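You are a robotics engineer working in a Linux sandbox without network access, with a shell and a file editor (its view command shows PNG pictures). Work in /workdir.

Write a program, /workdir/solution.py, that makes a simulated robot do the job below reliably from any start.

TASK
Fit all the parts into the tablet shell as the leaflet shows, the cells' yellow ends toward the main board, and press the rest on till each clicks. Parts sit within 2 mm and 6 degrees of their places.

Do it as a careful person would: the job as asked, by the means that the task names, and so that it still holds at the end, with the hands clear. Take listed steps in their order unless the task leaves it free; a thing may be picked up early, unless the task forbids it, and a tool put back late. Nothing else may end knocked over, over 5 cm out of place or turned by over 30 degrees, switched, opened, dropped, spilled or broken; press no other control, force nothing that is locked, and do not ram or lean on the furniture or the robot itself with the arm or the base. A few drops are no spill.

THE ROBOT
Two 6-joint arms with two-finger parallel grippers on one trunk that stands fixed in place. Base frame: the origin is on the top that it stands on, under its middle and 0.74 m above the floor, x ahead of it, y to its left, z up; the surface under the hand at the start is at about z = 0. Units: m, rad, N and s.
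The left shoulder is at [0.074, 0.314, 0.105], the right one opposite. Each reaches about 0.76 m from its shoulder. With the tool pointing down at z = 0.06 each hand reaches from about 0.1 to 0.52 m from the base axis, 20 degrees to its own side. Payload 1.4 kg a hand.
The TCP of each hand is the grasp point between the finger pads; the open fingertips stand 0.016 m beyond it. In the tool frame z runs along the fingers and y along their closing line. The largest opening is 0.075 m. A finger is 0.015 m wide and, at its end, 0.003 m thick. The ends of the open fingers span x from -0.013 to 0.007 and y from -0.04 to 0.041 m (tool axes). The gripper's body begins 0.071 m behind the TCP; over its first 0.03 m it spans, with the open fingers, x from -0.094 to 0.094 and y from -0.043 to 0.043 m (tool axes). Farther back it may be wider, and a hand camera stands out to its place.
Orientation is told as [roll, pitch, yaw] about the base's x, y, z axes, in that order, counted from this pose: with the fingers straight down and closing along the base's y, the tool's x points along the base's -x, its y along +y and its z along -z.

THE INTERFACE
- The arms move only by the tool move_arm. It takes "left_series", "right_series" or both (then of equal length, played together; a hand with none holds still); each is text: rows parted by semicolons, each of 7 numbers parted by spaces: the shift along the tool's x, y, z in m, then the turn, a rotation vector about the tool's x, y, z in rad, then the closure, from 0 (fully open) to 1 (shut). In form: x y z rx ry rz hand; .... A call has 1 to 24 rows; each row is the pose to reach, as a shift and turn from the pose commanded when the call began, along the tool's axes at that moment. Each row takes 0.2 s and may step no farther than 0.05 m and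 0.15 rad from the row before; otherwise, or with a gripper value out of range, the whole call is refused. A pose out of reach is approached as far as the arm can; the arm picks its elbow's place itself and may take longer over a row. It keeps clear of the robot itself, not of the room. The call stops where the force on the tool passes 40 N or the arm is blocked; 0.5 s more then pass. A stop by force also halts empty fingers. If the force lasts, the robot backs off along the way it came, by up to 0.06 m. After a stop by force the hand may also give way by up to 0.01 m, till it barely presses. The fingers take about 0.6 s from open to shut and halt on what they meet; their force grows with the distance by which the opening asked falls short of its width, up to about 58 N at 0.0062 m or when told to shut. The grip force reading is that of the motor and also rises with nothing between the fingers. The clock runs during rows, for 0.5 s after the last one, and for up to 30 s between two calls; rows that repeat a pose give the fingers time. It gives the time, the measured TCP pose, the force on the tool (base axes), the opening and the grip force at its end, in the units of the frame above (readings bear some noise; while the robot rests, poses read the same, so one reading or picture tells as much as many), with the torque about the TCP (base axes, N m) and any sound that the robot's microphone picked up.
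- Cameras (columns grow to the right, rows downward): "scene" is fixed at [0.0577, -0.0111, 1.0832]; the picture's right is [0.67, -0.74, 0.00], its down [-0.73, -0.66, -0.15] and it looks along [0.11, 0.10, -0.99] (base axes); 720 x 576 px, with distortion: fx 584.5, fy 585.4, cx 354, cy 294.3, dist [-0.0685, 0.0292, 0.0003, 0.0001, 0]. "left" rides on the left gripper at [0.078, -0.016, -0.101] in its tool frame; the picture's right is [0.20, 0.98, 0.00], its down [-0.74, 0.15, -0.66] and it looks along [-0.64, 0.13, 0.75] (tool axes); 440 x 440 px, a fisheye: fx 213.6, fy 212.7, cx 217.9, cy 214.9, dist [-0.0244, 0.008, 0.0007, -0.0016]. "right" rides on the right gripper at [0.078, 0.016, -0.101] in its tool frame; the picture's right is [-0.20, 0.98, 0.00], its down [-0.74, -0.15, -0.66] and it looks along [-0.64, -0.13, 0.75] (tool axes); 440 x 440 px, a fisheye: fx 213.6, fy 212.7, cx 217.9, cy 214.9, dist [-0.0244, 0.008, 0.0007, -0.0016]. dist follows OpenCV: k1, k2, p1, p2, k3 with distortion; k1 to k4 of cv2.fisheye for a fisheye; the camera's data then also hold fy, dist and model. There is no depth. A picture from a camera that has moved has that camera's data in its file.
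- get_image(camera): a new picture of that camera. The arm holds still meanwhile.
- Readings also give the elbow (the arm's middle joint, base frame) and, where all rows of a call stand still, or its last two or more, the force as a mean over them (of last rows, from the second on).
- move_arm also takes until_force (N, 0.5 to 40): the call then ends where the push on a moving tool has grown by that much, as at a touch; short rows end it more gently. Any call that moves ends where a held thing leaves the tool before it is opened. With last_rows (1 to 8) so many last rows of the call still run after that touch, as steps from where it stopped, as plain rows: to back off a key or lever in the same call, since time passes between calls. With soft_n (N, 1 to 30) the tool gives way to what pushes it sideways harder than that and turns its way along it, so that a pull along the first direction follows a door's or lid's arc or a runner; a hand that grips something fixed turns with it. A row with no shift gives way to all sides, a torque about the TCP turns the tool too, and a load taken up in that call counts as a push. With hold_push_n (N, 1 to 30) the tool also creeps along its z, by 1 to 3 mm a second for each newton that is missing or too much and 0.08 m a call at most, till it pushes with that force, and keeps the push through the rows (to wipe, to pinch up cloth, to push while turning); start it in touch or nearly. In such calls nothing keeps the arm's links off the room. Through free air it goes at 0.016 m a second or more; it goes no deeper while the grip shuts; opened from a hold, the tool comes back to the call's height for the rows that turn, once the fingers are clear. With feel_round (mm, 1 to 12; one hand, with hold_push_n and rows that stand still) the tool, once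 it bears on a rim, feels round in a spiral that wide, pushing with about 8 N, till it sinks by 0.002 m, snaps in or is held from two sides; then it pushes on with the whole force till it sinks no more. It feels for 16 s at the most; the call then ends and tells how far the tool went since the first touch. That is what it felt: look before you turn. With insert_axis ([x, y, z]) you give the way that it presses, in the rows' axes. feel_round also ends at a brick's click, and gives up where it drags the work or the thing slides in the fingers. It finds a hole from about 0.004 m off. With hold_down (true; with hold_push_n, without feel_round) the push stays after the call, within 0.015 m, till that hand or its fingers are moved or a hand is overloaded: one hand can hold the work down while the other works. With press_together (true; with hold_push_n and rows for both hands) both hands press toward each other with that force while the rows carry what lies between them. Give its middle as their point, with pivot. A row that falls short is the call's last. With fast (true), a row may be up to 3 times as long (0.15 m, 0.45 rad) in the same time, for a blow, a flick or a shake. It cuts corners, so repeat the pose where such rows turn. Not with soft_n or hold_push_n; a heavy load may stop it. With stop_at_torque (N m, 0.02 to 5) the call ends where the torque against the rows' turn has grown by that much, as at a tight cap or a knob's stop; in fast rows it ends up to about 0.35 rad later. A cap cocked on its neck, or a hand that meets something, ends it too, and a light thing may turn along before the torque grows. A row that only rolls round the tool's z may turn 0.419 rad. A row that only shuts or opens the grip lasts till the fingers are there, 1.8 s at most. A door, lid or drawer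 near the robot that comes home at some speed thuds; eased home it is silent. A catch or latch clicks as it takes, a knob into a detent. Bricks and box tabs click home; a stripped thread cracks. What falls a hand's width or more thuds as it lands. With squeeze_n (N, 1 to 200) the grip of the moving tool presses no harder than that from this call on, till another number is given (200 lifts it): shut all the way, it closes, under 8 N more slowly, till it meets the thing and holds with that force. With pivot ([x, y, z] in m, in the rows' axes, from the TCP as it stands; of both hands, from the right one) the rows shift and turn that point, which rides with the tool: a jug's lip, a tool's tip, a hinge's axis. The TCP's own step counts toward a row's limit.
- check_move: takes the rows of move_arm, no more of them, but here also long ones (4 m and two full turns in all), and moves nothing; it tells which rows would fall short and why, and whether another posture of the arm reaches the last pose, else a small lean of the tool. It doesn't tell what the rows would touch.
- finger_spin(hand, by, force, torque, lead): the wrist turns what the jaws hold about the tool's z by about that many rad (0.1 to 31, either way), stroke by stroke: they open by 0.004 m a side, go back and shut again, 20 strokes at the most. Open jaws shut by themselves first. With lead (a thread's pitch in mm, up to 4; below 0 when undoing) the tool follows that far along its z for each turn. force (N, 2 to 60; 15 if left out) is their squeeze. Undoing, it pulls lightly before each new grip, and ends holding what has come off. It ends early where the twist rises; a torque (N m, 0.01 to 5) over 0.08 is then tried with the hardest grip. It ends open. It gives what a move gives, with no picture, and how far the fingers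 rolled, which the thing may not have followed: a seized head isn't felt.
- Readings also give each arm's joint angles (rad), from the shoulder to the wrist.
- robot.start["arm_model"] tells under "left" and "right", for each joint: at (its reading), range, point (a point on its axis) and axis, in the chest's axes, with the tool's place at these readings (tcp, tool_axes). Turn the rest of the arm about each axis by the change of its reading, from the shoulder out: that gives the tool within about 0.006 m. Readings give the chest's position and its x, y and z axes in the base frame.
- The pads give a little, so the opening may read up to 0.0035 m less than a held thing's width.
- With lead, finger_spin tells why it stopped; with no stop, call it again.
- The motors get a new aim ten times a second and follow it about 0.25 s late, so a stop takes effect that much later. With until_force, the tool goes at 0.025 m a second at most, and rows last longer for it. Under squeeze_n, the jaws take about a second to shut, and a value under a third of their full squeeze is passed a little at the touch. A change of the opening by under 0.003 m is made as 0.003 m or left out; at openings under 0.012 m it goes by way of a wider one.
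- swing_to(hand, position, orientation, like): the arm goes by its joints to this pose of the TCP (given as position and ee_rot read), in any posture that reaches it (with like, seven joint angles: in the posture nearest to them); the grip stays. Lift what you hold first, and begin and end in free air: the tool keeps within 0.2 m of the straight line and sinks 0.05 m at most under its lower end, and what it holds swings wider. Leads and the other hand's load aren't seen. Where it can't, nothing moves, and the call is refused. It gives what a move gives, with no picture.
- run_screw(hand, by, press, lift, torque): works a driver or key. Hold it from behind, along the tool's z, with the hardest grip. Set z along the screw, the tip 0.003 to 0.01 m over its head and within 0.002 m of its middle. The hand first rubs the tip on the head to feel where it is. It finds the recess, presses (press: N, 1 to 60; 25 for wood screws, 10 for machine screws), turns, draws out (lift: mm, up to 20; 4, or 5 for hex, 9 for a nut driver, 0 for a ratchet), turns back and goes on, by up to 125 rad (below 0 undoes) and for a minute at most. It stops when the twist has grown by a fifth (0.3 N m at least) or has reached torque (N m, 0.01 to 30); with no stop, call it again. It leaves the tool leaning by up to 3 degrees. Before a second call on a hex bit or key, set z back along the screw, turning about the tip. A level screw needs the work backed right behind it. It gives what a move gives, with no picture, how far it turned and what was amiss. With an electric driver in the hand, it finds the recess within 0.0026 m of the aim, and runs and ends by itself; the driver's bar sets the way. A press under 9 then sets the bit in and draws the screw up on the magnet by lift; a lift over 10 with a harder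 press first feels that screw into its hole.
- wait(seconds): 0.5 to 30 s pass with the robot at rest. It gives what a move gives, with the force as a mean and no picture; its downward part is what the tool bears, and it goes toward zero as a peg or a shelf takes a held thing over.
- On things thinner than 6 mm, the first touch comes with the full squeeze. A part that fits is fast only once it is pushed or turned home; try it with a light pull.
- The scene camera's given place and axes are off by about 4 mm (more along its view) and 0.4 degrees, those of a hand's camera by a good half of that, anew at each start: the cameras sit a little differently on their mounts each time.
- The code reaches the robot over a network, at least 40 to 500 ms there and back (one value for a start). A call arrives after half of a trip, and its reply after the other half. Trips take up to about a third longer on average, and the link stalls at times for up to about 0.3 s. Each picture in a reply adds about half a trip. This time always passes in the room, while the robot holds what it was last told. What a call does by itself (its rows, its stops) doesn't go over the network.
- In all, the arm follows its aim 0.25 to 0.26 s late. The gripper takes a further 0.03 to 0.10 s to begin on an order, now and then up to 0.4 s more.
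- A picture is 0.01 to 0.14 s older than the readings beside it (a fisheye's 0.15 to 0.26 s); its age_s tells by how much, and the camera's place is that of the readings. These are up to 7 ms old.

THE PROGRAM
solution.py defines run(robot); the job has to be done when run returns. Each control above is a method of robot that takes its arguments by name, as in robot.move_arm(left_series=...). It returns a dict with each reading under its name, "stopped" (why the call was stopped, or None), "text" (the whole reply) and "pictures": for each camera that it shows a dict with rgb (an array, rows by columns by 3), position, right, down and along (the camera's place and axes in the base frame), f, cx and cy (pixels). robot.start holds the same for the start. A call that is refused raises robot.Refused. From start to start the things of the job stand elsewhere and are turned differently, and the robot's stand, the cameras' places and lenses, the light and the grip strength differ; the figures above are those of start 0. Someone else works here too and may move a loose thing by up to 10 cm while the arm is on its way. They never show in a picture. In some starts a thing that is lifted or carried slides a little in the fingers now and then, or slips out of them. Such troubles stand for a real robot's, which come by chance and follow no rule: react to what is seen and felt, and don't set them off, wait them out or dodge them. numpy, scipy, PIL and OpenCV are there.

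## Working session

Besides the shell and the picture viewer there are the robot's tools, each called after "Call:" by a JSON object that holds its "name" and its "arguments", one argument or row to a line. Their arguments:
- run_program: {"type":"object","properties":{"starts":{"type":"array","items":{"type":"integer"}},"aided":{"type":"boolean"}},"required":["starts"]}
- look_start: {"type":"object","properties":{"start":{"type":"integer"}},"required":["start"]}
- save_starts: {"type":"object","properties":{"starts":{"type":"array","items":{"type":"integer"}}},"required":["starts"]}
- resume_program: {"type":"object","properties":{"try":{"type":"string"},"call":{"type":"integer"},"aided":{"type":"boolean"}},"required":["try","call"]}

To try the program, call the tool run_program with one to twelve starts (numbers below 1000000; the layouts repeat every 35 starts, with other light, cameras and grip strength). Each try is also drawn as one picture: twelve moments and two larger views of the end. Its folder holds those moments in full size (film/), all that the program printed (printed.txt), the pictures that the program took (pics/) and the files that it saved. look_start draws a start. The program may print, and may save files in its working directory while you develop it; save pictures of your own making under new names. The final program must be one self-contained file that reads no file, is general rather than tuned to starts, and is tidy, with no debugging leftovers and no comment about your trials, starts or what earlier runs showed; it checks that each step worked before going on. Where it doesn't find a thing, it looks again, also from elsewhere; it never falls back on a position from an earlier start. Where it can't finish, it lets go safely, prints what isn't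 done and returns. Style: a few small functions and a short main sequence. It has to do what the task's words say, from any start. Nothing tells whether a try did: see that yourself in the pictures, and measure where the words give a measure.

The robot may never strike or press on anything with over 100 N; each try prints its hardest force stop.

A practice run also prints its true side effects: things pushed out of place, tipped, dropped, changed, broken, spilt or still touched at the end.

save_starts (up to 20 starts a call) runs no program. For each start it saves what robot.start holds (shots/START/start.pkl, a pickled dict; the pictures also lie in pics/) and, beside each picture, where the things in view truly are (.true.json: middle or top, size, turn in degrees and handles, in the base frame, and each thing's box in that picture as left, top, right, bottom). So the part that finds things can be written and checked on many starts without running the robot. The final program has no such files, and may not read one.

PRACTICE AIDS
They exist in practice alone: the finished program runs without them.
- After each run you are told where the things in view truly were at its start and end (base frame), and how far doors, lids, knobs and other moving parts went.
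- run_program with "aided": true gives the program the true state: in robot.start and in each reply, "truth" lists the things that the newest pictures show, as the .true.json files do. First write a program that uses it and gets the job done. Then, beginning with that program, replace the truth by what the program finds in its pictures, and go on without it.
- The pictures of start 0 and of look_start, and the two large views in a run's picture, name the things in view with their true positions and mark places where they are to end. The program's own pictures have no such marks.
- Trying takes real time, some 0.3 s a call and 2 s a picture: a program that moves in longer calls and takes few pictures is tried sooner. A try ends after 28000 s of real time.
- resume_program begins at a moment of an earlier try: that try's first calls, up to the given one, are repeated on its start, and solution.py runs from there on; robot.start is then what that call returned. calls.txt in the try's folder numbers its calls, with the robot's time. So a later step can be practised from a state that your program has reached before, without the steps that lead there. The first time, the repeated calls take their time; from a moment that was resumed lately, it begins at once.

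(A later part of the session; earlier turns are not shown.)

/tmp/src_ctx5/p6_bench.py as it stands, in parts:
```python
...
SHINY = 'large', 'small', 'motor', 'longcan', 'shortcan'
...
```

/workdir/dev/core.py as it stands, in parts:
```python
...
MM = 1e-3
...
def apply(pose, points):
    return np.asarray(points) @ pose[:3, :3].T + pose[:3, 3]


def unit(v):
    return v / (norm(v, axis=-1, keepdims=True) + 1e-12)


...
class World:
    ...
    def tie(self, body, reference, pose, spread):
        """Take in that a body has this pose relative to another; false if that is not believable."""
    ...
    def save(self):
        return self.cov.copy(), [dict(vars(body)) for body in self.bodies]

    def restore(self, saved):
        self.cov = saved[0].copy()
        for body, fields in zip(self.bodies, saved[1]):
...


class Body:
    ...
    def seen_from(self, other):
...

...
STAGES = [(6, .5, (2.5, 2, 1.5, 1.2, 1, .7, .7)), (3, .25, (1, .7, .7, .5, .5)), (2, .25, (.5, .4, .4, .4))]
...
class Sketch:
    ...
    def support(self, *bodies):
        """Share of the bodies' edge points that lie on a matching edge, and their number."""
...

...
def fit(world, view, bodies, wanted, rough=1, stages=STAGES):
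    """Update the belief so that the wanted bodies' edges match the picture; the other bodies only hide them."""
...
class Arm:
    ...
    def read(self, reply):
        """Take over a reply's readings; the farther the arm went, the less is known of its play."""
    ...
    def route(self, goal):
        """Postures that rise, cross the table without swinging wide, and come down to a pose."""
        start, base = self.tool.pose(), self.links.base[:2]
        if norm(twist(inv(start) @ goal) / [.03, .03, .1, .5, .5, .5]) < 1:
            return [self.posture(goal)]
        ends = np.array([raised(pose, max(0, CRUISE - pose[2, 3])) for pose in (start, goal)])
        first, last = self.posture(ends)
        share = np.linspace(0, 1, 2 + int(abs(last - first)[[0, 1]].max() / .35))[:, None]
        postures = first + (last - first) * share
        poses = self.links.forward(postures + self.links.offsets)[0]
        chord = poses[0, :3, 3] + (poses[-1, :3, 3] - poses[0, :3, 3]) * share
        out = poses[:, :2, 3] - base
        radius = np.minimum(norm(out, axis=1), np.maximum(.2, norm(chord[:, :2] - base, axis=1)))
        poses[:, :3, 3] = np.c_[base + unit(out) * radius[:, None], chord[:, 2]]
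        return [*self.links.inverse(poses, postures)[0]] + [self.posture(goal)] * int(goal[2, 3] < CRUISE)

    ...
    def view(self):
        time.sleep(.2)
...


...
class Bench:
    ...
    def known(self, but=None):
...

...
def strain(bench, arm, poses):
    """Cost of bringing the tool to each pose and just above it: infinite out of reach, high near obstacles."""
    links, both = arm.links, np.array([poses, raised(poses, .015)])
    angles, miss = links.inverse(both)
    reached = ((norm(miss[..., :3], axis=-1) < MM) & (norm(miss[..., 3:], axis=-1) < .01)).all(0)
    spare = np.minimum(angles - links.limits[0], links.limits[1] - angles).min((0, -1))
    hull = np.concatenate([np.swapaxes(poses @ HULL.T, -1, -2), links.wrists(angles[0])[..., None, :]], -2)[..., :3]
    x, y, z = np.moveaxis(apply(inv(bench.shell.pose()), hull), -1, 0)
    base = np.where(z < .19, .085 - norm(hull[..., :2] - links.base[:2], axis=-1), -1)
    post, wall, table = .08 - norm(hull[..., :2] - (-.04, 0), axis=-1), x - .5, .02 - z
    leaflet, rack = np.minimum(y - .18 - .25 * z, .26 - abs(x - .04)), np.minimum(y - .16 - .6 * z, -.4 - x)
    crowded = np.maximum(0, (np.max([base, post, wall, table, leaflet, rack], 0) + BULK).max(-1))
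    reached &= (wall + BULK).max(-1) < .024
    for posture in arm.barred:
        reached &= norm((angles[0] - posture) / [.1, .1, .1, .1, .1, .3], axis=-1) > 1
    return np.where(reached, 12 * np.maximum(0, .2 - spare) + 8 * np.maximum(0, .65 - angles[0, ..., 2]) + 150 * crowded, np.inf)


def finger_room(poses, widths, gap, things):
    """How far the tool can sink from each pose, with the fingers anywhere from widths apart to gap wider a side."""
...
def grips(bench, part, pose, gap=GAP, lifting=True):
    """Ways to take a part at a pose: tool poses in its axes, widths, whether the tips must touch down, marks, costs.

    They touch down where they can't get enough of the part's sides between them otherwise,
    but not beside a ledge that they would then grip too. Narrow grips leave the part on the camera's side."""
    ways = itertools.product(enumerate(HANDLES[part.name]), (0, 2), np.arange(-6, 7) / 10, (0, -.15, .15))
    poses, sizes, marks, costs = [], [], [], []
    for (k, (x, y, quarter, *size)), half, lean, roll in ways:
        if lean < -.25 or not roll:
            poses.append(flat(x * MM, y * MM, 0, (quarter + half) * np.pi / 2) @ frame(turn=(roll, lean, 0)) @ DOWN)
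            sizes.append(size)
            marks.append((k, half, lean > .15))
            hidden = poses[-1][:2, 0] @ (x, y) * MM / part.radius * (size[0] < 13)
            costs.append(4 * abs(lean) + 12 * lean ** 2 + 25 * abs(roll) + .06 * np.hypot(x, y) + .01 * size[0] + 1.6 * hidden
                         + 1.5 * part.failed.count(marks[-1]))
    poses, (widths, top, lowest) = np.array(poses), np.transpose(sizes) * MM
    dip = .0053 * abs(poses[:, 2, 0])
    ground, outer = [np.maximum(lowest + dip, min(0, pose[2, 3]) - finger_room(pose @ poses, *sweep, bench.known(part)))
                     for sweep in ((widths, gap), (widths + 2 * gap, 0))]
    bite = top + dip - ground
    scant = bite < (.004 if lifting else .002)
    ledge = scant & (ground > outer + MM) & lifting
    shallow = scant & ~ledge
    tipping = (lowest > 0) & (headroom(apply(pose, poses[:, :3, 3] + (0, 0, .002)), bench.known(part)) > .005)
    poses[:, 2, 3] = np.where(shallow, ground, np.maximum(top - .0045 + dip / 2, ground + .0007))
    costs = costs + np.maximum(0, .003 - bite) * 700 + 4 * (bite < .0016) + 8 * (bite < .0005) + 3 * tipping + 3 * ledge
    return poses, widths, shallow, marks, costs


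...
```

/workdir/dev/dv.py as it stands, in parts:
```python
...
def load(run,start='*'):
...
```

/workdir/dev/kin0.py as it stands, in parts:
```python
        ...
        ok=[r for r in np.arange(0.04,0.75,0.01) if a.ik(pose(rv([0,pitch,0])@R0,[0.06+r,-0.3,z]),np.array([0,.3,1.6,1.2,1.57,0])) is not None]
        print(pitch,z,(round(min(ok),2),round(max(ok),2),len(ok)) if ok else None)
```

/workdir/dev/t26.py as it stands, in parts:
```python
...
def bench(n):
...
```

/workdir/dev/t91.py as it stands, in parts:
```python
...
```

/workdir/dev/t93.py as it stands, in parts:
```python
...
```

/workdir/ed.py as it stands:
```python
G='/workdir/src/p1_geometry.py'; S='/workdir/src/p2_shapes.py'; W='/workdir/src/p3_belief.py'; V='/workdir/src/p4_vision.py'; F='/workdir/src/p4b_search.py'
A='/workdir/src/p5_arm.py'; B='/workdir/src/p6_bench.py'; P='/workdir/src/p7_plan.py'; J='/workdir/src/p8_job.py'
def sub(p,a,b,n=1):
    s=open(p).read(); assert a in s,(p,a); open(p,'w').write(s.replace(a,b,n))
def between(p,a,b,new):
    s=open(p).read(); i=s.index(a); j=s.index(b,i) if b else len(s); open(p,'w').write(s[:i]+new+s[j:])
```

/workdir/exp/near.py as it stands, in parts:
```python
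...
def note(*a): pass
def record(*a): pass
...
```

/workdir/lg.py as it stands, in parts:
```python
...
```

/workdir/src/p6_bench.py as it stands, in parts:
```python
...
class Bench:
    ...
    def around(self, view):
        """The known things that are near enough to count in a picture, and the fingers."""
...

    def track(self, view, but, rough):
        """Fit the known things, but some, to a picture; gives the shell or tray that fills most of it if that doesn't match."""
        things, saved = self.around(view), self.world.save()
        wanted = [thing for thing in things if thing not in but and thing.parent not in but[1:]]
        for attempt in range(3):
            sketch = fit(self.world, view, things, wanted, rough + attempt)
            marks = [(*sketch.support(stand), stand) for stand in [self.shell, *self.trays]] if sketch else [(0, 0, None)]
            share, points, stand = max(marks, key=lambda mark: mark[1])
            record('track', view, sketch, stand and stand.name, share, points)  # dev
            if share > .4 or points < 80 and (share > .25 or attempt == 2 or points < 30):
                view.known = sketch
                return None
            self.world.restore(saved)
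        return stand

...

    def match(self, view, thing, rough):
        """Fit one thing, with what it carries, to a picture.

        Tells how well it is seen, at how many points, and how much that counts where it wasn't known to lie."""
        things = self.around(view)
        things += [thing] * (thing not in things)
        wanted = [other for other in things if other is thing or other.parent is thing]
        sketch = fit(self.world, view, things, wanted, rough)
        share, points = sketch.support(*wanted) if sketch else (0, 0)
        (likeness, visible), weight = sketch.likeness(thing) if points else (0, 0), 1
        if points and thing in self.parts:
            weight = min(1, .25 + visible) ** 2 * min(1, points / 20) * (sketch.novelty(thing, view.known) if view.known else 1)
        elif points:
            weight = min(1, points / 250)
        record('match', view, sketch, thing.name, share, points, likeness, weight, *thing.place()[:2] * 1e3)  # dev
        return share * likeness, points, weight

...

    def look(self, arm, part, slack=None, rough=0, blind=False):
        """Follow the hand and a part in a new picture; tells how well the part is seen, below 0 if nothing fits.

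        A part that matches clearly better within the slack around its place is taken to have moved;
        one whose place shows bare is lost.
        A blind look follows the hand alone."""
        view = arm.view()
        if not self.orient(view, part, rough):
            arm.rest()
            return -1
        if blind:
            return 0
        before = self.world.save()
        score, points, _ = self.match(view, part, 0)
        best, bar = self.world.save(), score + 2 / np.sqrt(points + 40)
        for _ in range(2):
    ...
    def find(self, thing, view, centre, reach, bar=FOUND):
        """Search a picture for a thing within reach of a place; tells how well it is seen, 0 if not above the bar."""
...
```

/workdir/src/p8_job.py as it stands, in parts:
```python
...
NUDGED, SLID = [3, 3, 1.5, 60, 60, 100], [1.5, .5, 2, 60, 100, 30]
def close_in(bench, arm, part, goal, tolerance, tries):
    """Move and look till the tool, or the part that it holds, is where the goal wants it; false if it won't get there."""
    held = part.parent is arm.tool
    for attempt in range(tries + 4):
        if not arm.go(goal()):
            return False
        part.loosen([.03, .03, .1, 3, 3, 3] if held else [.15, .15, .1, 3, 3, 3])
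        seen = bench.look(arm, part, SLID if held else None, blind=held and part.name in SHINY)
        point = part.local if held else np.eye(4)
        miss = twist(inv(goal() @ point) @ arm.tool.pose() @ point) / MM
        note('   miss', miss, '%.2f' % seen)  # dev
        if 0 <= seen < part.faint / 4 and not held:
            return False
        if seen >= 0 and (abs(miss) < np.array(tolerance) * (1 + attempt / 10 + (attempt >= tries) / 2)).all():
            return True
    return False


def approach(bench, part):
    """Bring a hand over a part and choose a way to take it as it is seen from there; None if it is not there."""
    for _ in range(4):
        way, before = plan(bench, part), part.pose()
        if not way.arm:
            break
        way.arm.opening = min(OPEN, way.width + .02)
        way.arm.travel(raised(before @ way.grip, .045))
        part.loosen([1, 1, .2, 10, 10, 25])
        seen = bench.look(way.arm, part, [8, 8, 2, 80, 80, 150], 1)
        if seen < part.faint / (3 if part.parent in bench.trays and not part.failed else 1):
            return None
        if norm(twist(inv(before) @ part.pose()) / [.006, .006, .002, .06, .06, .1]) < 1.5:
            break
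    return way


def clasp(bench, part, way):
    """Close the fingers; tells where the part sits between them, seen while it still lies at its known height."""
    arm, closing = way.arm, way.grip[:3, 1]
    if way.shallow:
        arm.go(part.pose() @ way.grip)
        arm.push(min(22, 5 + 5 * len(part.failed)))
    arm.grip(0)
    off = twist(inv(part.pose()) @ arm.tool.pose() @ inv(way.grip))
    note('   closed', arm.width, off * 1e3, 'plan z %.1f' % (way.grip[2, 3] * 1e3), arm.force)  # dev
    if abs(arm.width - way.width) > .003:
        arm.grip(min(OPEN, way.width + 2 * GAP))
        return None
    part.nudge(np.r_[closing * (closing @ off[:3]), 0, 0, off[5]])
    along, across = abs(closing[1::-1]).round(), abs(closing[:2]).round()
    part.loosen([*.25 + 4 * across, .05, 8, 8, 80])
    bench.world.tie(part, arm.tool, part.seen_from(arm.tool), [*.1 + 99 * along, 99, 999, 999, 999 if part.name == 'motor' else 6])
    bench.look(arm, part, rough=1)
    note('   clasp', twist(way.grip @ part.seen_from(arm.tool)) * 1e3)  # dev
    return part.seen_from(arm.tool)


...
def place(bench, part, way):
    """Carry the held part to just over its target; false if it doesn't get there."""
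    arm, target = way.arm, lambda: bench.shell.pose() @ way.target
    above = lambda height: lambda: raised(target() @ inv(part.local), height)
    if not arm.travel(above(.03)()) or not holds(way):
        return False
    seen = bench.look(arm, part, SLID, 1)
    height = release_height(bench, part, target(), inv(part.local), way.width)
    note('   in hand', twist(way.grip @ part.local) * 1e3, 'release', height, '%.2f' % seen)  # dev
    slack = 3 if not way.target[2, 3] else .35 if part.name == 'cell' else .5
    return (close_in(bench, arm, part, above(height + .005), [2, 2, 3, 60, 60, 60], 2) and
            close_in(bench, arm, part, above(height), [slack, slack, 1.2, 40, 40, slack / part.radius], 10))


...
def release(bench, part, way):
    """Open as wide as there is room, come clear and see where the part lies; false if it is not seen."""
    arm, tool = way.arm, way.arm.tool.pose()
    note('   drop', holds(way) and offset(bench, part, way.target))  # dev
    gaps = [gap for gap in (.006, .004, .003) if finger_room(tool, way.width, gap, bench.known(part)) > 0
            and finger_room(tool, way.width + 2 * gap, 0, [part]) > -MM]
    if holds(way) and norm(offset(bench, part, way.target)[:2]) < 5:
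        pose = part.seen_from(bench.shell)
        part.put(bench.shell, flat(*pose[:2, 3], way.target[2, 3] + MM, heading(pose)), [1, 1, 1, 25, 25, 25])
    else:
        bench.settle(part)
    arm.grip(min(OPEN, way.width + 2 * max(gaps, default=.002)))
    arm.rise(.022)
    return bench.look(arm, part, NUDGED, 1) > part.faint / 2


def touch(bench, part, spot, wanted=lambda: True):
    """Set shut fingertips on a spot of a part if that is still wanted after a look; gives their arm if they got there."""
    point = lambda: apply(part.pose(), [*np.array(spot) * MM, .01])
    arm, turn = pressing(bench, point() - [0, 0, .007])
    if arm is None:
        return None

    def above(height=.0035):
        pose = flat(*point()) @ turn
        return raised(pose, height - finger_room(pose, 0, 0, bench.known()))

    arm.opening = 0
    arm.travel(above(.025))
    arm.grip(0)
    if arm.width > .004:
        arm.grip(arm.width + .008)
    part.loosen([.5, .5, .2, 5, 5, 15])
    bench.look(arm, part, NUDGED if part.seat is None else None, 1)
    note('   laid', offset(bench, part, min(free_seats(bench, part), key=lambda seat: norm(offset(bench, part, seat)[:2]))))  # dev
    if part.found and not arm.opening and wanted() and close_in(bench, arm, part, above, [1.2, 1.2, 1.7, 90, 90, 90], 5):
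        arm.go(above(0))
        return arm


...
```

```bash
cd /workdir && cat > /tmp/e.py <<'EOF'
from ed import *
between(B,'    def track(self','    def match(self','''    def track(self, view, but):
        """Fit the known things, but some, to a picture; gives the shell or tray that fills most of it if that doesn't match."""
        things, saved, fits = self.around(view), self.world.save(), []
        wanted = [thing for thing in things if thing not in but and thing.parent not in but[1:]]
        for rough, stages in (1, STAGES[1:]), (1, STAGES), (3, STAGES[1:]):
            sketch = fit(self.world, view, things, wanted, rough, stages)
            if sketch is None:
                return None
            fits.append((sketch.support(*wanted)[0], sketch, self.world.save()))
            self.world.restore(saved)
            if fits[-1][0] > .78:
                break
        _, sketch, fitted = max(fits, key=lambda found: found[0])
        share, points, stand = max([(*sketch.support(stand), stand) for stand in [self.shell, *self.trays]], key=lambda mark: mark[1])
        self.world.restore(fitted)  # dev
        record('track', view, sketch, stand.name, share, points)  # dev
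        self.world.restore(saved)  # dev
        if share < .4 and points > 80:
            return stand
        self.world.restore(fitted)
        view.known = sketch

    def orient(self, view, part=None, steady=False):
        """Place a picture among the known things, searching for one that is not where it should be; false if it is needed and not found.

        The part in question counts among them only if it is steady."""
        doubtful = None if steady else part
        stand = self.track(view, [doubtful])
        if not stand:
            return True
        before = self.world.save()
        if not self.find(stand, view, stand.place(), .14):
            below = norm(stand.place()[:2] - view.camera.pose()[:2, 3]) < stand.radius + .06
            needed = stand is self.shell and below or part and stand is part.parent
            return not needed and not self.track(view, [doubtful, stand])
        pose, moved = stand.seen_from(view.camera), self.world.save()
        self.world.restore(before)
        if not self.world.tie(stand, view.camera, pose, [3, 3, 3, 15, 15, 15]):
            note('   moved', stand.name)  # dev
            self.world.restore(moved)
        return not self.track(view, [doubtful])

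''')
sub(B,'def look(self, arm, part, slack=None, rough=0, blind=False):','def look(self, arm, part, slack=None, steady=False, blind=False):')
sub(B,'if not self.orient(view, part, rough):','if not self.orient(view, part, steady):')
s=open(J).read()
s=s.replace("seen = bench.look(arm, part, SLID if held else None, blind=held and part.name in SHINY)","seen = bench.look(arm, part, SLID, blind=part.name in SHINY) if held else bench.look(arm, part, steady=True)")
s=s.replace(', 1)\n        if seen < part.faint /',')\n        if seen < part.faint /').replace('bench.look(arm, part, rough=1)','bench.look(arm, part)').replace('SLID, 1)','SLID)').replace('NUDGED, 1)','NUDGED)').replace('else None, 1)','else None)').replace('part, rough=1)','part)')
open(J,'w').write(s)
sub(J,'''        if seen < part.faint / (3 if part.parent in bench.trays and not part.failed else 1):
            return None
        if norm(''','''        if seen < 0:
            part.failed.append(way.mark)
        elif seen < part.faint / (3 if part.parent in bench.trays and not part.failed else 1):
            return None
        elif norm(''')
sub(A,'''        poses[:, :3, 3] = np.c_[base + unit(out)''','''        radius[1:-1] = np.maximum(radius[1:-1], .17)
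        poses[:, :3, 3] = np.c_[base + unit(out)''')
EOF
python3 /tmp/e.py; grep -n "look(\|orient(" src/p8_job.py src/p6_bench.py | cut -c1-170; python3 lg.py 32 300 15 150 | cut -c1-150 | head -60
```

```text
src/p8_job.py:16:        seen = bench.look(arm, part, SLID, blind=part.name in SHINY) if held else bench.look(arm, part, steady=True)
src/p8_job.py:36:        seen = bench.look(way.arm, part, [8, 8, 2, 80, 80, 150])
src/p8_job.py:62:    bench.look(arm, part)
src/p8_job.py:106:    seen = bench.look(arm, part, SLID)
src/p8_job.py:139:    return bench.look(arm, part, NUDGED) > part.faint / 2
src/p8_job.py:159:    bench.look(arm, part, NUDGED if part.seat is None else None)
src/p8_job.py:236:    if bench.look(arm, part, NUDGED) and descend(bench, part, way, home, gap, (1.5, .5, .7)):
src/p8_job.py:247:    bench.look(arm, part, NUDGED)
src/p8_job.py:264:        bench.look(arm, part, NUDGED)
src/p8_job.py:295:    bench.look(next(arm for arm in bench.arms if not arm.parked), part)
src/p6_bench.py:89:    def orient(self, view, part=None, steady=False):
src/p6_bench.py:137:    def look(self, arm, part, slack=None, steady=False, blind=False):
src/p6_bench.py:144:        if not self.orient(view, part, steady):
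src/p6_bench.py:249:    def overlook(self, spots, weights, sharp):
src/p6_bench.py:274:            view = self.scene() if k % 5 == 0 and size > .04 else self.overlook(spots, weights, .17 + 3 * size)
src/p6_bench.py:277:            for thing in things if self.orient(view) else []:
src/p6_bench.py:289:        self.orient(self.scene())
15 found cell score 0.6 [203.7 -303.7 2.1] -127.55029556247644
15 PART main board 0
15 plan 8.9 right lean -0.4 (0, 0, np.False_) True [0. 48. 19.3]
19 shifted [-6.1 -15.4 9.0 6.5 5.4 16.9]
19 shifted [-6.1 -15.3 8.9 6. 5.6 16.9]
19 plan 9.1 right lean -0.4 (7, 0, np.False_) False [0. 48. 19.3]
23 shifted [0.1 9.6 1.0 -18.0 -5.4 17.1]
23 plan 7.2 right lean -0.3 (7, 0, np.False_) False [0. 48. 19.3]
30 miss [3.2 3.2 4.4 -24. 8.1 0.6] 0.72
32 miss [0.1 -0.0 1.7 -3.2 -1.4 4.] 0.81
34 miss [-2.6 -0.5 -3.7 7.6 -7.0 -0.6] 0.73
36 miss [-2.6 -0.5 -3.6 6.0 -6.7 -2.7] 0.74
38 miss [-2.5 -0.5 -3.7 6.0 -4.2 -1.2] 0.76
40 miss [-2.6 -0.5 -3.7 5.4 -7.6 -3.6] 0.75
42 miss [-2.6 -0.5 -3.6 5.6 -7.0 -2.1] 0.72
44 miss [-2.7 -0.5 -3.4 3.0 -6.3 -1.5] 0.72
46 miss [-2.7 -0.5 -3.4 4. -6.4 -1.0] 0.70
48 miss [-2.7 -0.5 -3.4 4.5 -6.3 -0.9] 0.72
49 lies [421.9 -189.7 -10. -15.4 12.1 1134.6]
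49 PART main board 1
49 plan 7.0 right lean -0.3 (6, 0, np.False_) False [0. 48. 19.3]
56 miss [2.0 -0.6 -2.7 11.1 7.3 -0.9] 0.90
58 miss [4.5 2.5 4.6 -9.9 8.2 2.8] 0.87
60 miss [2.2 0.1 3.3 -4.3 4.1 1.1] 0.87
62 miss [-6.4 -3.5 -10.2 18.6 -15.2 -7.2] 0.89
64 miss [2.9 0.2 3.8 1.5 7.5 -0.0] 0.88
66 miss [-0.5 0.0 -0.4 0.9 -1.2 -1.3] 0.91
68 miss [-3.0 -1.8 -3.6 7.5 -5.3 -3.5] 0.86
70 miss [-3.1 -1.8 -3.8 12.5 -9.5 -6.1] 0.86
72 miss [-2.0 -0.3 -4.0 6.7 -5.0 -3.3] 0.89
74 miss [-1.9 -0.3 -4.0 1.6 -1.0 -1.0] 0.88
76 miss [-2.0 -0.4 -4.0 6.7 -5.0 -2.7] 0.87
78 miss [-2.0 -0.4 -4.0 5.5 -4.6 -2.6] 0.88
80 miss [-2.1 -0.4 -3.9 5.2 -5.1 -2.7] 0.86
82 miss [-2.1 -0.4 -3.8 3.6 -3.7 -2.1] 0.87
83 lies [420.7 -188.1 -12.2 -39.1 2.3 1148.2]
83 PART main board 2
83 plan 7.4 right lean -0.3 (6, 0, np.False_) False [0. 48. 19.3]
90 miss [5.2 2.7 5.6 -12.6 9.0 -0.8] 0.85
92 miss [3.3 1.0 5.2 -9.7 10.0 7.6] 0.88
94 miss [3.4 1.4 5.5 -7.3 6.1 1.8] 0.86
96 miss [1.9 0.1 4.7 -5. 3.5 2.5] 0.89
98 miss [-8.5 -3.3 -13.0 17.5 -14.4 -6.3] 0.90
100 miss [1.7 1.6 -0.5 -1.2 4.5 -5.2] 0.87
102 miss [-0.6 0.7 -4.5 2.7 0.5 -5.8] 0.88
104 miss [-0.4 0.6 -4.4 1.5 0.2 -0.1] 0.89
106 miss [-0.4 0.6 -4.5 1.6 0.7 0.1] 0.89
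108 miss [-0.4 0.6 -4.4 -0.4 2.2 1.0] 0.88
110 miss [-0.3 0.6 -4.4 -1.2 2.0 2.4] 0.87
112 miss [-3.4 -3.7 -3.6 16.0 -11.7 -3.7] 0.86
114 miss [-3.6 -3.6 -3.6 15.8 -13.1 -8.0] 0.90
116 miss [-3.6 -3.6 -3.6 15.8 -12.8 -7.1] 0.91
117 lies [420.3 -187.3 -13.7 -34.0 -2.8 1147.3]
117 PART main board 3
117 plan 8.2 right lean -0.3 (7, 0, np.False_) False [0. 48. 19.3]
124 miss [2.1 4.8 3.9 -20.7 -0.2 -0.2] 0.55
126 miss [4.0 1. 4.1 -15.2 -17.5 5.5] 0.81
128 miss [1.7 0.2 -2.2 -7.6 -19.9 -33.5] 0.88
130 miss [-5.6 -3.0 -9.0 14.1 -29.8 -44.0] 0.90
132 miss [1.0 0.4 0.4 -5.8 -8.5 -32.0] 0.88
```

```bash
cd /workdir && python3 dev/t93.py 32 300 26 70; python3 dev/t91.py 32 300 20 120 "main board"; sed -n '/def path/,/def go(/p' src/p5_arm.py | head -5
```

```text
26 move r 2 [167.1, -805.5, 55.1] [-1.38, 1.1, 0.41, 1.43, 1.31, -0.86] 0.0519 [-0.2, 2.3, 0.8]  
28 move r 2 [166.7, -805.3, 49.6] [-1.38, 1.1, 0.42, 1.42, 1.31, -0.86] 0.0399 [0.0, -0.5, 0.4] {'squeeze_n': 18} 
29 move r 2 [164.5, -806.2, 18.9] [-1.39, 1.06, 0.63, 1.27, 1.3, -0.87] 0.0399 [-0.1, -0.6, -0.7]  
31 move r 2 [166.0, -809.3, 22.3] [-1.39, 1.05, 0.64, 1.25, 1.31, -0.86] 0.0399 [1.0, 2.4, -0.8]  
33 move r 2 [166.8, -809.6, 17.8] [-1.38, 1.03, 0.7, 1.2, 1.31, -0.86] 0.0401 [1.3, -4.7, 1.9]  
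35 move r 2 [166.7, -809.5, 17.3] [-1.38, 1.03, 0.69, 1.21, 1.31, -0.87] 0.0401 [0.3, -1.0, 0.2]  
37 move r 2 [165.9, -809.6, 16.9] [-1.39, 1.04, 0.69, 1.21, 1.31, -0.87] 0.0401 [-1.1, 5.5, 1.1]  
39 move r 2 [165.4, -809.7, 16.4] [-1.39, 1.03, 0.69, 1.21, 1.3, -0.87] 0.0399 [-0.2, 2.6, 3.4]  
41 move r 2 [165.1, -809.8, 16.5] [-1.39, 1.03, 0.69, 1.21, 1.31, -0.87] 0.0401 [0.5, 3.4, 3.2]  
43 move r 2 [165.5, -809.7, 16.6] [-1.39, 1.04, 0.68, 1.22, 1.31, -0.87] 0.0401 [-0.5, 0.3, 3.6]  
45 move r 2 [165.6, -809.6, 16.5] [-1.39, 1.04, 0.69, 1.21, 1.31, -0.87] 0.0401 [-0.3, -1.4, 7.0]  
47 move r 2 [165.3, -809.7, 16.5] [-1.39, 1.04, 0.69, 1.21, 1.31, -0.87] 0.0401 [0.9, -1.2, 5.8]  
49 move r 2 [163.3, -804.8, 27.7] [-1.39, 1.07, 0.57, 1.32, 1.31, -0.88] 0.0399 [0.6, -4.8, -0.9]  
50 chk every row is in reach
51 chk every row is in reach
52 move r 5 [177.2, -813.5, 49.4] [-1.38, 1.18, 0.29, 1.48, 1.25, -1.01] 0.0519 [-0.1, 1.9, 1.0]  
54 move r 2 [175.7, -812.2, 45.9] [-1.38, 1.19, 0.28, 1.49, 1.25, -1.01] 0.0405 [-0.2, -0.7, -0.6] {'squeeze_n': 18} 
55 move r 2 [182.8, -815.9, 24.5] [-1.35, 1.18, 0.38, 1.37, 1.33, -0.84] 0.0405 [0.3, 1.5, 0.9]  
57 move r 2 [184.4, -814.4, 17.7] [-1.35, 1.2, 0.36, 1.39, 1.31, -0.84] 0.0405 [0.6, 1.7, -0.2]  
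59 move r 2 [184.9, -816.4, 19.6] [-1.35, 1.22, 0.31, 1.41, 1.31, -0.84] 0.0405 [0.2, 1.4, 0.0]  
61 move r 2 [186.2, -820.2, 35.4] [-1.35, 1.21, 0.28, 1.41, 1.32, -0.84] 0.0405 [-0.3, -0.7, 0.0]  
63 move r 2 [184.3, -817.0, 20.0] [-1.35, 1.19, 0.39, 1.36, 1.32, -0.84] 0.0405 [1.2, -3.5, 0.6]  
65 move r 2 [185.6, -817.3, 24.0] [-1.35, 1.2, 0.35, 1.38, 1.32, -0.84] 0.0405 [-0.8, 1.3, 0.8]  
67 move r 2 [185.6, -819.5, 17.6] [-1.35, 1.17, 0.44, 1.32, 1.32, -0.84] 0.0405 [0.6, -1.6, 3.2]  
69 move r 2 [185.6, -819.5, 17.8] [-1.35, 1.14, 0.49, 1.28, 1.32, -0.84] 0.0405 [0.8, -3.2, 2.9]  
20 chec None [(181, -833, 2, -25.0, 0)]
    def path(self, start, end, rows):
        """Postures from start to end, eased at both ends, within the size of a row."""
        while True:
            share = np.linspace(0, 1, rows + 1)[:, None]
            postures = start + (end - start) * (share - .5 * np.sin(2 * np.pi * share) / (2 * np.pi))
```

```bash
cd /workdir && cat > dev/t98.py <<'EOF'
import sys,glob,pickle,numpy as np
rows=[]
for run in (30,32):
  for d in sorted(glob.glob('/workdir/runs/%03d_start*'%run)):
    calls,_=pickle.load(open(d+'/log.pkl','rb')); prev=None
    for l in open(d+'/log.txt'):
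        w=l.split()
        if len(w)>2 and w[0].isdigit():
            if w[2]=='miss':
                c=int(w[0]); v=np.array([float(x) for x in l[l.index('[')+1:l.index(']')].split()])
                n,k,r=calls[c-2]
                if n=='move_arm' and prev==c-2:
                    side='left' if 'left_series' in k else 'right'; rows.append((r[side+'_joint angles'][3],np.linalg.norm(v[:3]),np.linalg.norm(v[:2])))
                prev=c
rows=np.array(rows)
for a,b in zip((0,.4,.55,.7,.8,.9,1,1.2,1.5,2),(.4,.55,.7,.8,.9,1,1.2,1.5,2,3)):
    s=rows[(rows[:,0]>=a)&(rows[:,0]<b)]
    if len(s): print(a,b,len(s),np.percentile(s[:,1],[50,90]).round(1),np.percentile(s[:,2],[50,90]).round(1))
EOF
python3 dev/t98.py
```

```text
0 0.4 32 [ 5.3 10. ] [3.2 5.9]
0.4 0.55 46 [4.6 6.3] [2.5 5.1]
0.55 0.7 62 [4.6 6.3] [2.1 3.7]
0.7 0.8 38 [2.2 4.6] [1.4 2.5]
0.8 0.9 27 [2. 3.] [1.  2.3]
0.9 1 38 [1.7 3.5] [0.9 2.5]
1 1.2 39 [1.6 2.7] [0.9 1.7]
1.2 1.5 88 [1.4 2.9] [0.9 2.2]
1.5 2 469 [1.2 2.2] [0.8 1.5]
2 3 362 [0.9 1.8] [0.7 1.5]
```

```bash
cd /workdir && cat > /tmp/e.py <<'EOF'
from ed import *
sub(P,'8 * np.maximum(0, .65 - angles[0, ..., 2])','20 * np.maximum(0, .85 - angles[0, ..., 2])')
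sub(P,'''    ground, outer = [np.maximum(lowest + dip, min(0, pose[2, 3]) - finger_room(pose @ poses, *sweep, bench.known(part)))
''','''    footprint, height = bench.ground(part, pose, 1)
    afloat = min(0, pose[2, 3]) + max(0, (apply(pose, footprint)[:, 2] - height).min() - MM)
    ground, outer = [np.maximum(lowest + dip, afloat - finger_room(pose @ poses, *sweep, bench.known(part)))
''')
EOF
python3 /tmp/e.py; python3 lg.py 32 300 889 1130 | grep -v " miss " | cut -c1-150 | head -80;  python3 dev/t91.py 32 300 905 1129 "short ribbon" 340 -370 | cut -c1-60 | paste - - - | head -20
```

```text
889 DONE long ribbon [0.4 0.4 0.0 -0.6 0.0 4.6]
889 PART short ribbon 0
889 plan 1.6 right lean 0.0 (3, 0, np.False_) False [-40. 25.4 22.9]
907 closed 0.011 [1.1 0.21 1.69 1.45 -6.35 1.95] plan z -2.5 [-0.3 -1.8 0.4]
908 clasp [-0.0 -0.4 -0.0 -1.7 1. 0.2]
911 shifted [-1.0 0.6 5.0 -79.2 34.6 0.0]
911 in hand [-1.11 0.21 4.99 -80.96 35.63 0.24] release 0.0082 0.53
917 drop [-0.3 0.0 8.2 2.2 -5.7 0.5]
920 lies [0.6 2.9 3.1 0.5 2.9 -1.9]
921 centre [0.6 2.9 0.] right (1, 2, np.False_) True
935 squeezed 33.3 1.6 [-0.5 2.8 2.1 -2.4 -2.1 5.6]
939 centred [1.4 -2.4 0.3 29.8 6.4 10.3]
940 centre [1.4 -2.4 0.] right (1, 2, np.False_) True
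950 squeezed 33.6 -1.3 [-0.2 0.7 1.8 4.7 -1.3 0.5]
954 centred [1.6 -2.7 0.6 28.5 6.8 4.4]
955 centre [1.6 -2.7 0.] right (1, 2, np.False_) True
965 squeezed 32.0 -1.2 [-0.4 0.6 2.2 3.5 0.7 1.3]
969 centred [1.9 -1.3 0.9 18.4 8.3 3.8]
970 centre [1.9 -1.3 0.] right (0, 0, np.False_) False
982 squeezed 11.2 0.2 [0.6 0.4 0.4 -3.0 4.6 -1.7]
986 centred [0.2 -1.8 0.6 26.0 9.9 42.5]
987 centre [0.2 -1.8 0.] right (1, 2, np.False_) True
1003 squeezed 29.8 0.1 [-0.4 -2.2 1.7 6. -0.2 -2.6]
1007 centred [0.8 2. 0.5 28.8 18.1 25.1]
1008 centre [0.8 2. 0.] right (1, 2, np.False_) True
1018 squeezed 31.0 1.1 [0.0 0.1 1.9 1.5 0.7 -3.8]
1022 centred [0.6 -0.1 0.7 16.4 20.2 9.4]
1022 PART short ribbon 1
1022 plan 1.8 right lean 0.0 (0, 0, np.False_) True [-40. 25.4 22.9]
1034 closed 0.011 [-0.75 0.06 -1.32 1.7 8.16 -0.46] plan z -2.7 [0.6 0. 6.]
1035 clasp [-0.0 0.0 1.1 -11.1 -11.8 0.2]
1036 ! move_arm ['heard: pop']
1039 in hand [-0.02 0.07 1.15 -14.84 -15.58 0.78] release 0.0033 0.44
1043 drop [-0.4 0.3 3.2 3.0 0.4 2.6]
1046 lies [0.0 0.7 1.4 2.1 0.6 -5.9]
1050 laid [0.0 0.6 1.5 1.6 -0.3 0.5]
1054 press (0, 0) 13 [1.2 -0.5 12.7] []
1055 press (0, 0) 22 [-2. 0.6 20.7] []
1056 press (0, 0) 30 [-3.4 1.8 29.3] []
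1057 press (0, 0) 30 [-3.6 1.5 30.4] []
1065 laid [0.2 0.2 1.8 1.5 5.1 5.9]
1069 press (0, 4) 13 [0.6 -0.4 14.2] []
1070 press (0, 4) 22 [-0.7 0.8 21.2] []
1071 press (0, 4) 30 [-4. 1.1 27.9] []
1072 press (0, 4) 30 [-3.4 1.4 29.3] ['snap']
1076 DONE short ribbon [0.1 0.1 0.0 0.2 0.0 2.3]
1076 PART short ribbon 0
1076 plan 1.7 right lean 0.0 (3, 0, np.False_) False [40. 25.4 22.9]
1088 closed 0.011 [0.15 -1.12 -2. -6.94 5.46 1.07] plan z -2.5 [-0.3 0.4 0.7]
1089 clasp [-0.0 -3.2 2.2 16.2 -5.1 -0.7]
1092 shifted [-0.8 0.7 5.7 -71.9 18.7 -19.2]
1092 shifted [-0.8 0.7 5.6 -74.3 13.1 -17.6]
1092 in hand [-0.95 -2.57 7.95 -58.06 8.15 -18.49] release 0.0115 0.69
1098 drop [0.4 0.0 12.4 4.4 -2.3 6.5]
1101 lies [0.6 2.4 2.7 14.8 -0.5 14.0]
1102 centre [0.6 2.4 0.] right (1, 2, np.False_) False
1112 squeezed 29.8 0.2 [-0.5 0.4 0.7 2.1 -0.1 -1.8]
1116 centred [0.7 -0.4 0.4 23.3 10.4 9.8]
1120 laid [0.9 -0.1 0.7 24.4 14.2 8.0]
1126 press (0, 0) 13 [0.4 0.9 11.7] ['snap']
1129 DONE short ribbon [-0.0 0.4 0.1 0.3 0.1 2.8]
1129 PART spreader 0
1129 plan 2.8 right lean 0.0 (1, 0, np.False_) False [-3. 54. 23.9]
905 move 0.0201 []	910 move 0.011 [(341, -368, 57, -90.0, 1)]	911 get_ None [(340, -367, 57, -90.0, 1)]
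912 move 0.011 [(346, -371, 31, -89.0, 3)]	914 move 0.011 [(345, -372, 25, -90.0, 4)]	916 move 0.011 [(345, -371, 25, -89.0, 5)]
918 move 0.0239 [(345, -371, 24, -89.0, 1)]	933 move 0.042 [(345, -371, 24, -90.0, 1)]	935 move 0.0333 [(338, -372, 24, -90.0, 0)]
936 move 0.0422 [(338, -372, 24, -90.0, 1)]	937 move 0.0422 [(338, -372, 24, -90.0, 0)]	949 move 0.0424 [(338, -372, 24, -90.0, 1)]
950 move 0.0336 [(338, -372, 24, -90.0, 0)]	951 move 0.0407 [(338, -372, 24, -90.0, 1)]	952 move 0.0407 [(338, -372, 24, -90.0, 0)]
965 move 0.0321 [(339, -372, 24, -90.0, 1)]	966 move 0.041 [(339, -372, 24, -90.0, 0)]	982 move 0.0112 [(338, -370, 24, -86.0, 0)]
983 move 0.0201 [(339, -370, 24, -86.0, 0)]	1003 move 0.0298 [(343, -371, 24, -89.0, 1)]	1017 move 0.0397 [(343, -371, 24, -89.0, 0)]
1018 move 0.031 [(340, -370, 24, -90.0, 0)]	1034 move 0.011 [(340, -370, 24, -90.0, 1)]	1036 move 0.011 [(339, -369, 53, -90.0, 1)]
1037 swin 0.011 [(339, -369, 54, -90.0, 1)]	1038 move 0.011 [(341, -370, 52, -90.0, 2)]	1040 move 0.011 [(340, -370, 32, -90.0, 2)]
1042 move 0.011 [(341, -370, 26, -90.0, 2)]	1044 move 0.022 [(341, -370, 25, -90.0, 0)]	1054 move 0.0 [(341, -370, 24, -90.0, 2)]
1055 move 0.0 [(341, -370, 24, -90.0, 1)]	1059 move 0.0 [(340, -370, 25, -89.0, 0)]	1069 move 0.0 [(341, -370, 24, -89.0, 2)]
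1070 move 0.0 [(341, -370, 24, -89.0, 1)]	1072 move 0.0 [(340, -370, 24, -89.0, 3)]	1073 move 0.0 [(340, -370, 24, -89.0, 0)]
```

```bash
cd /workdir && ls && wc -l src/*
```

```text
build.py
dev
ed.py
exp
lg.py
ls.py
pics
runs
shots
solution.py
src
st.py
start0
tab.py
v
  103 src/p1_geometry.py
  143 src/p2_shapes.py
   77 src/p3_belief.py
  281 src/p4_vision.py
   58 src/p4b_search.py
  276 src/p5_arm.py
  291 src/p6_bench.py
  171 src/p7_plan.py
  340 src/p8_job.py
 1740 total
```

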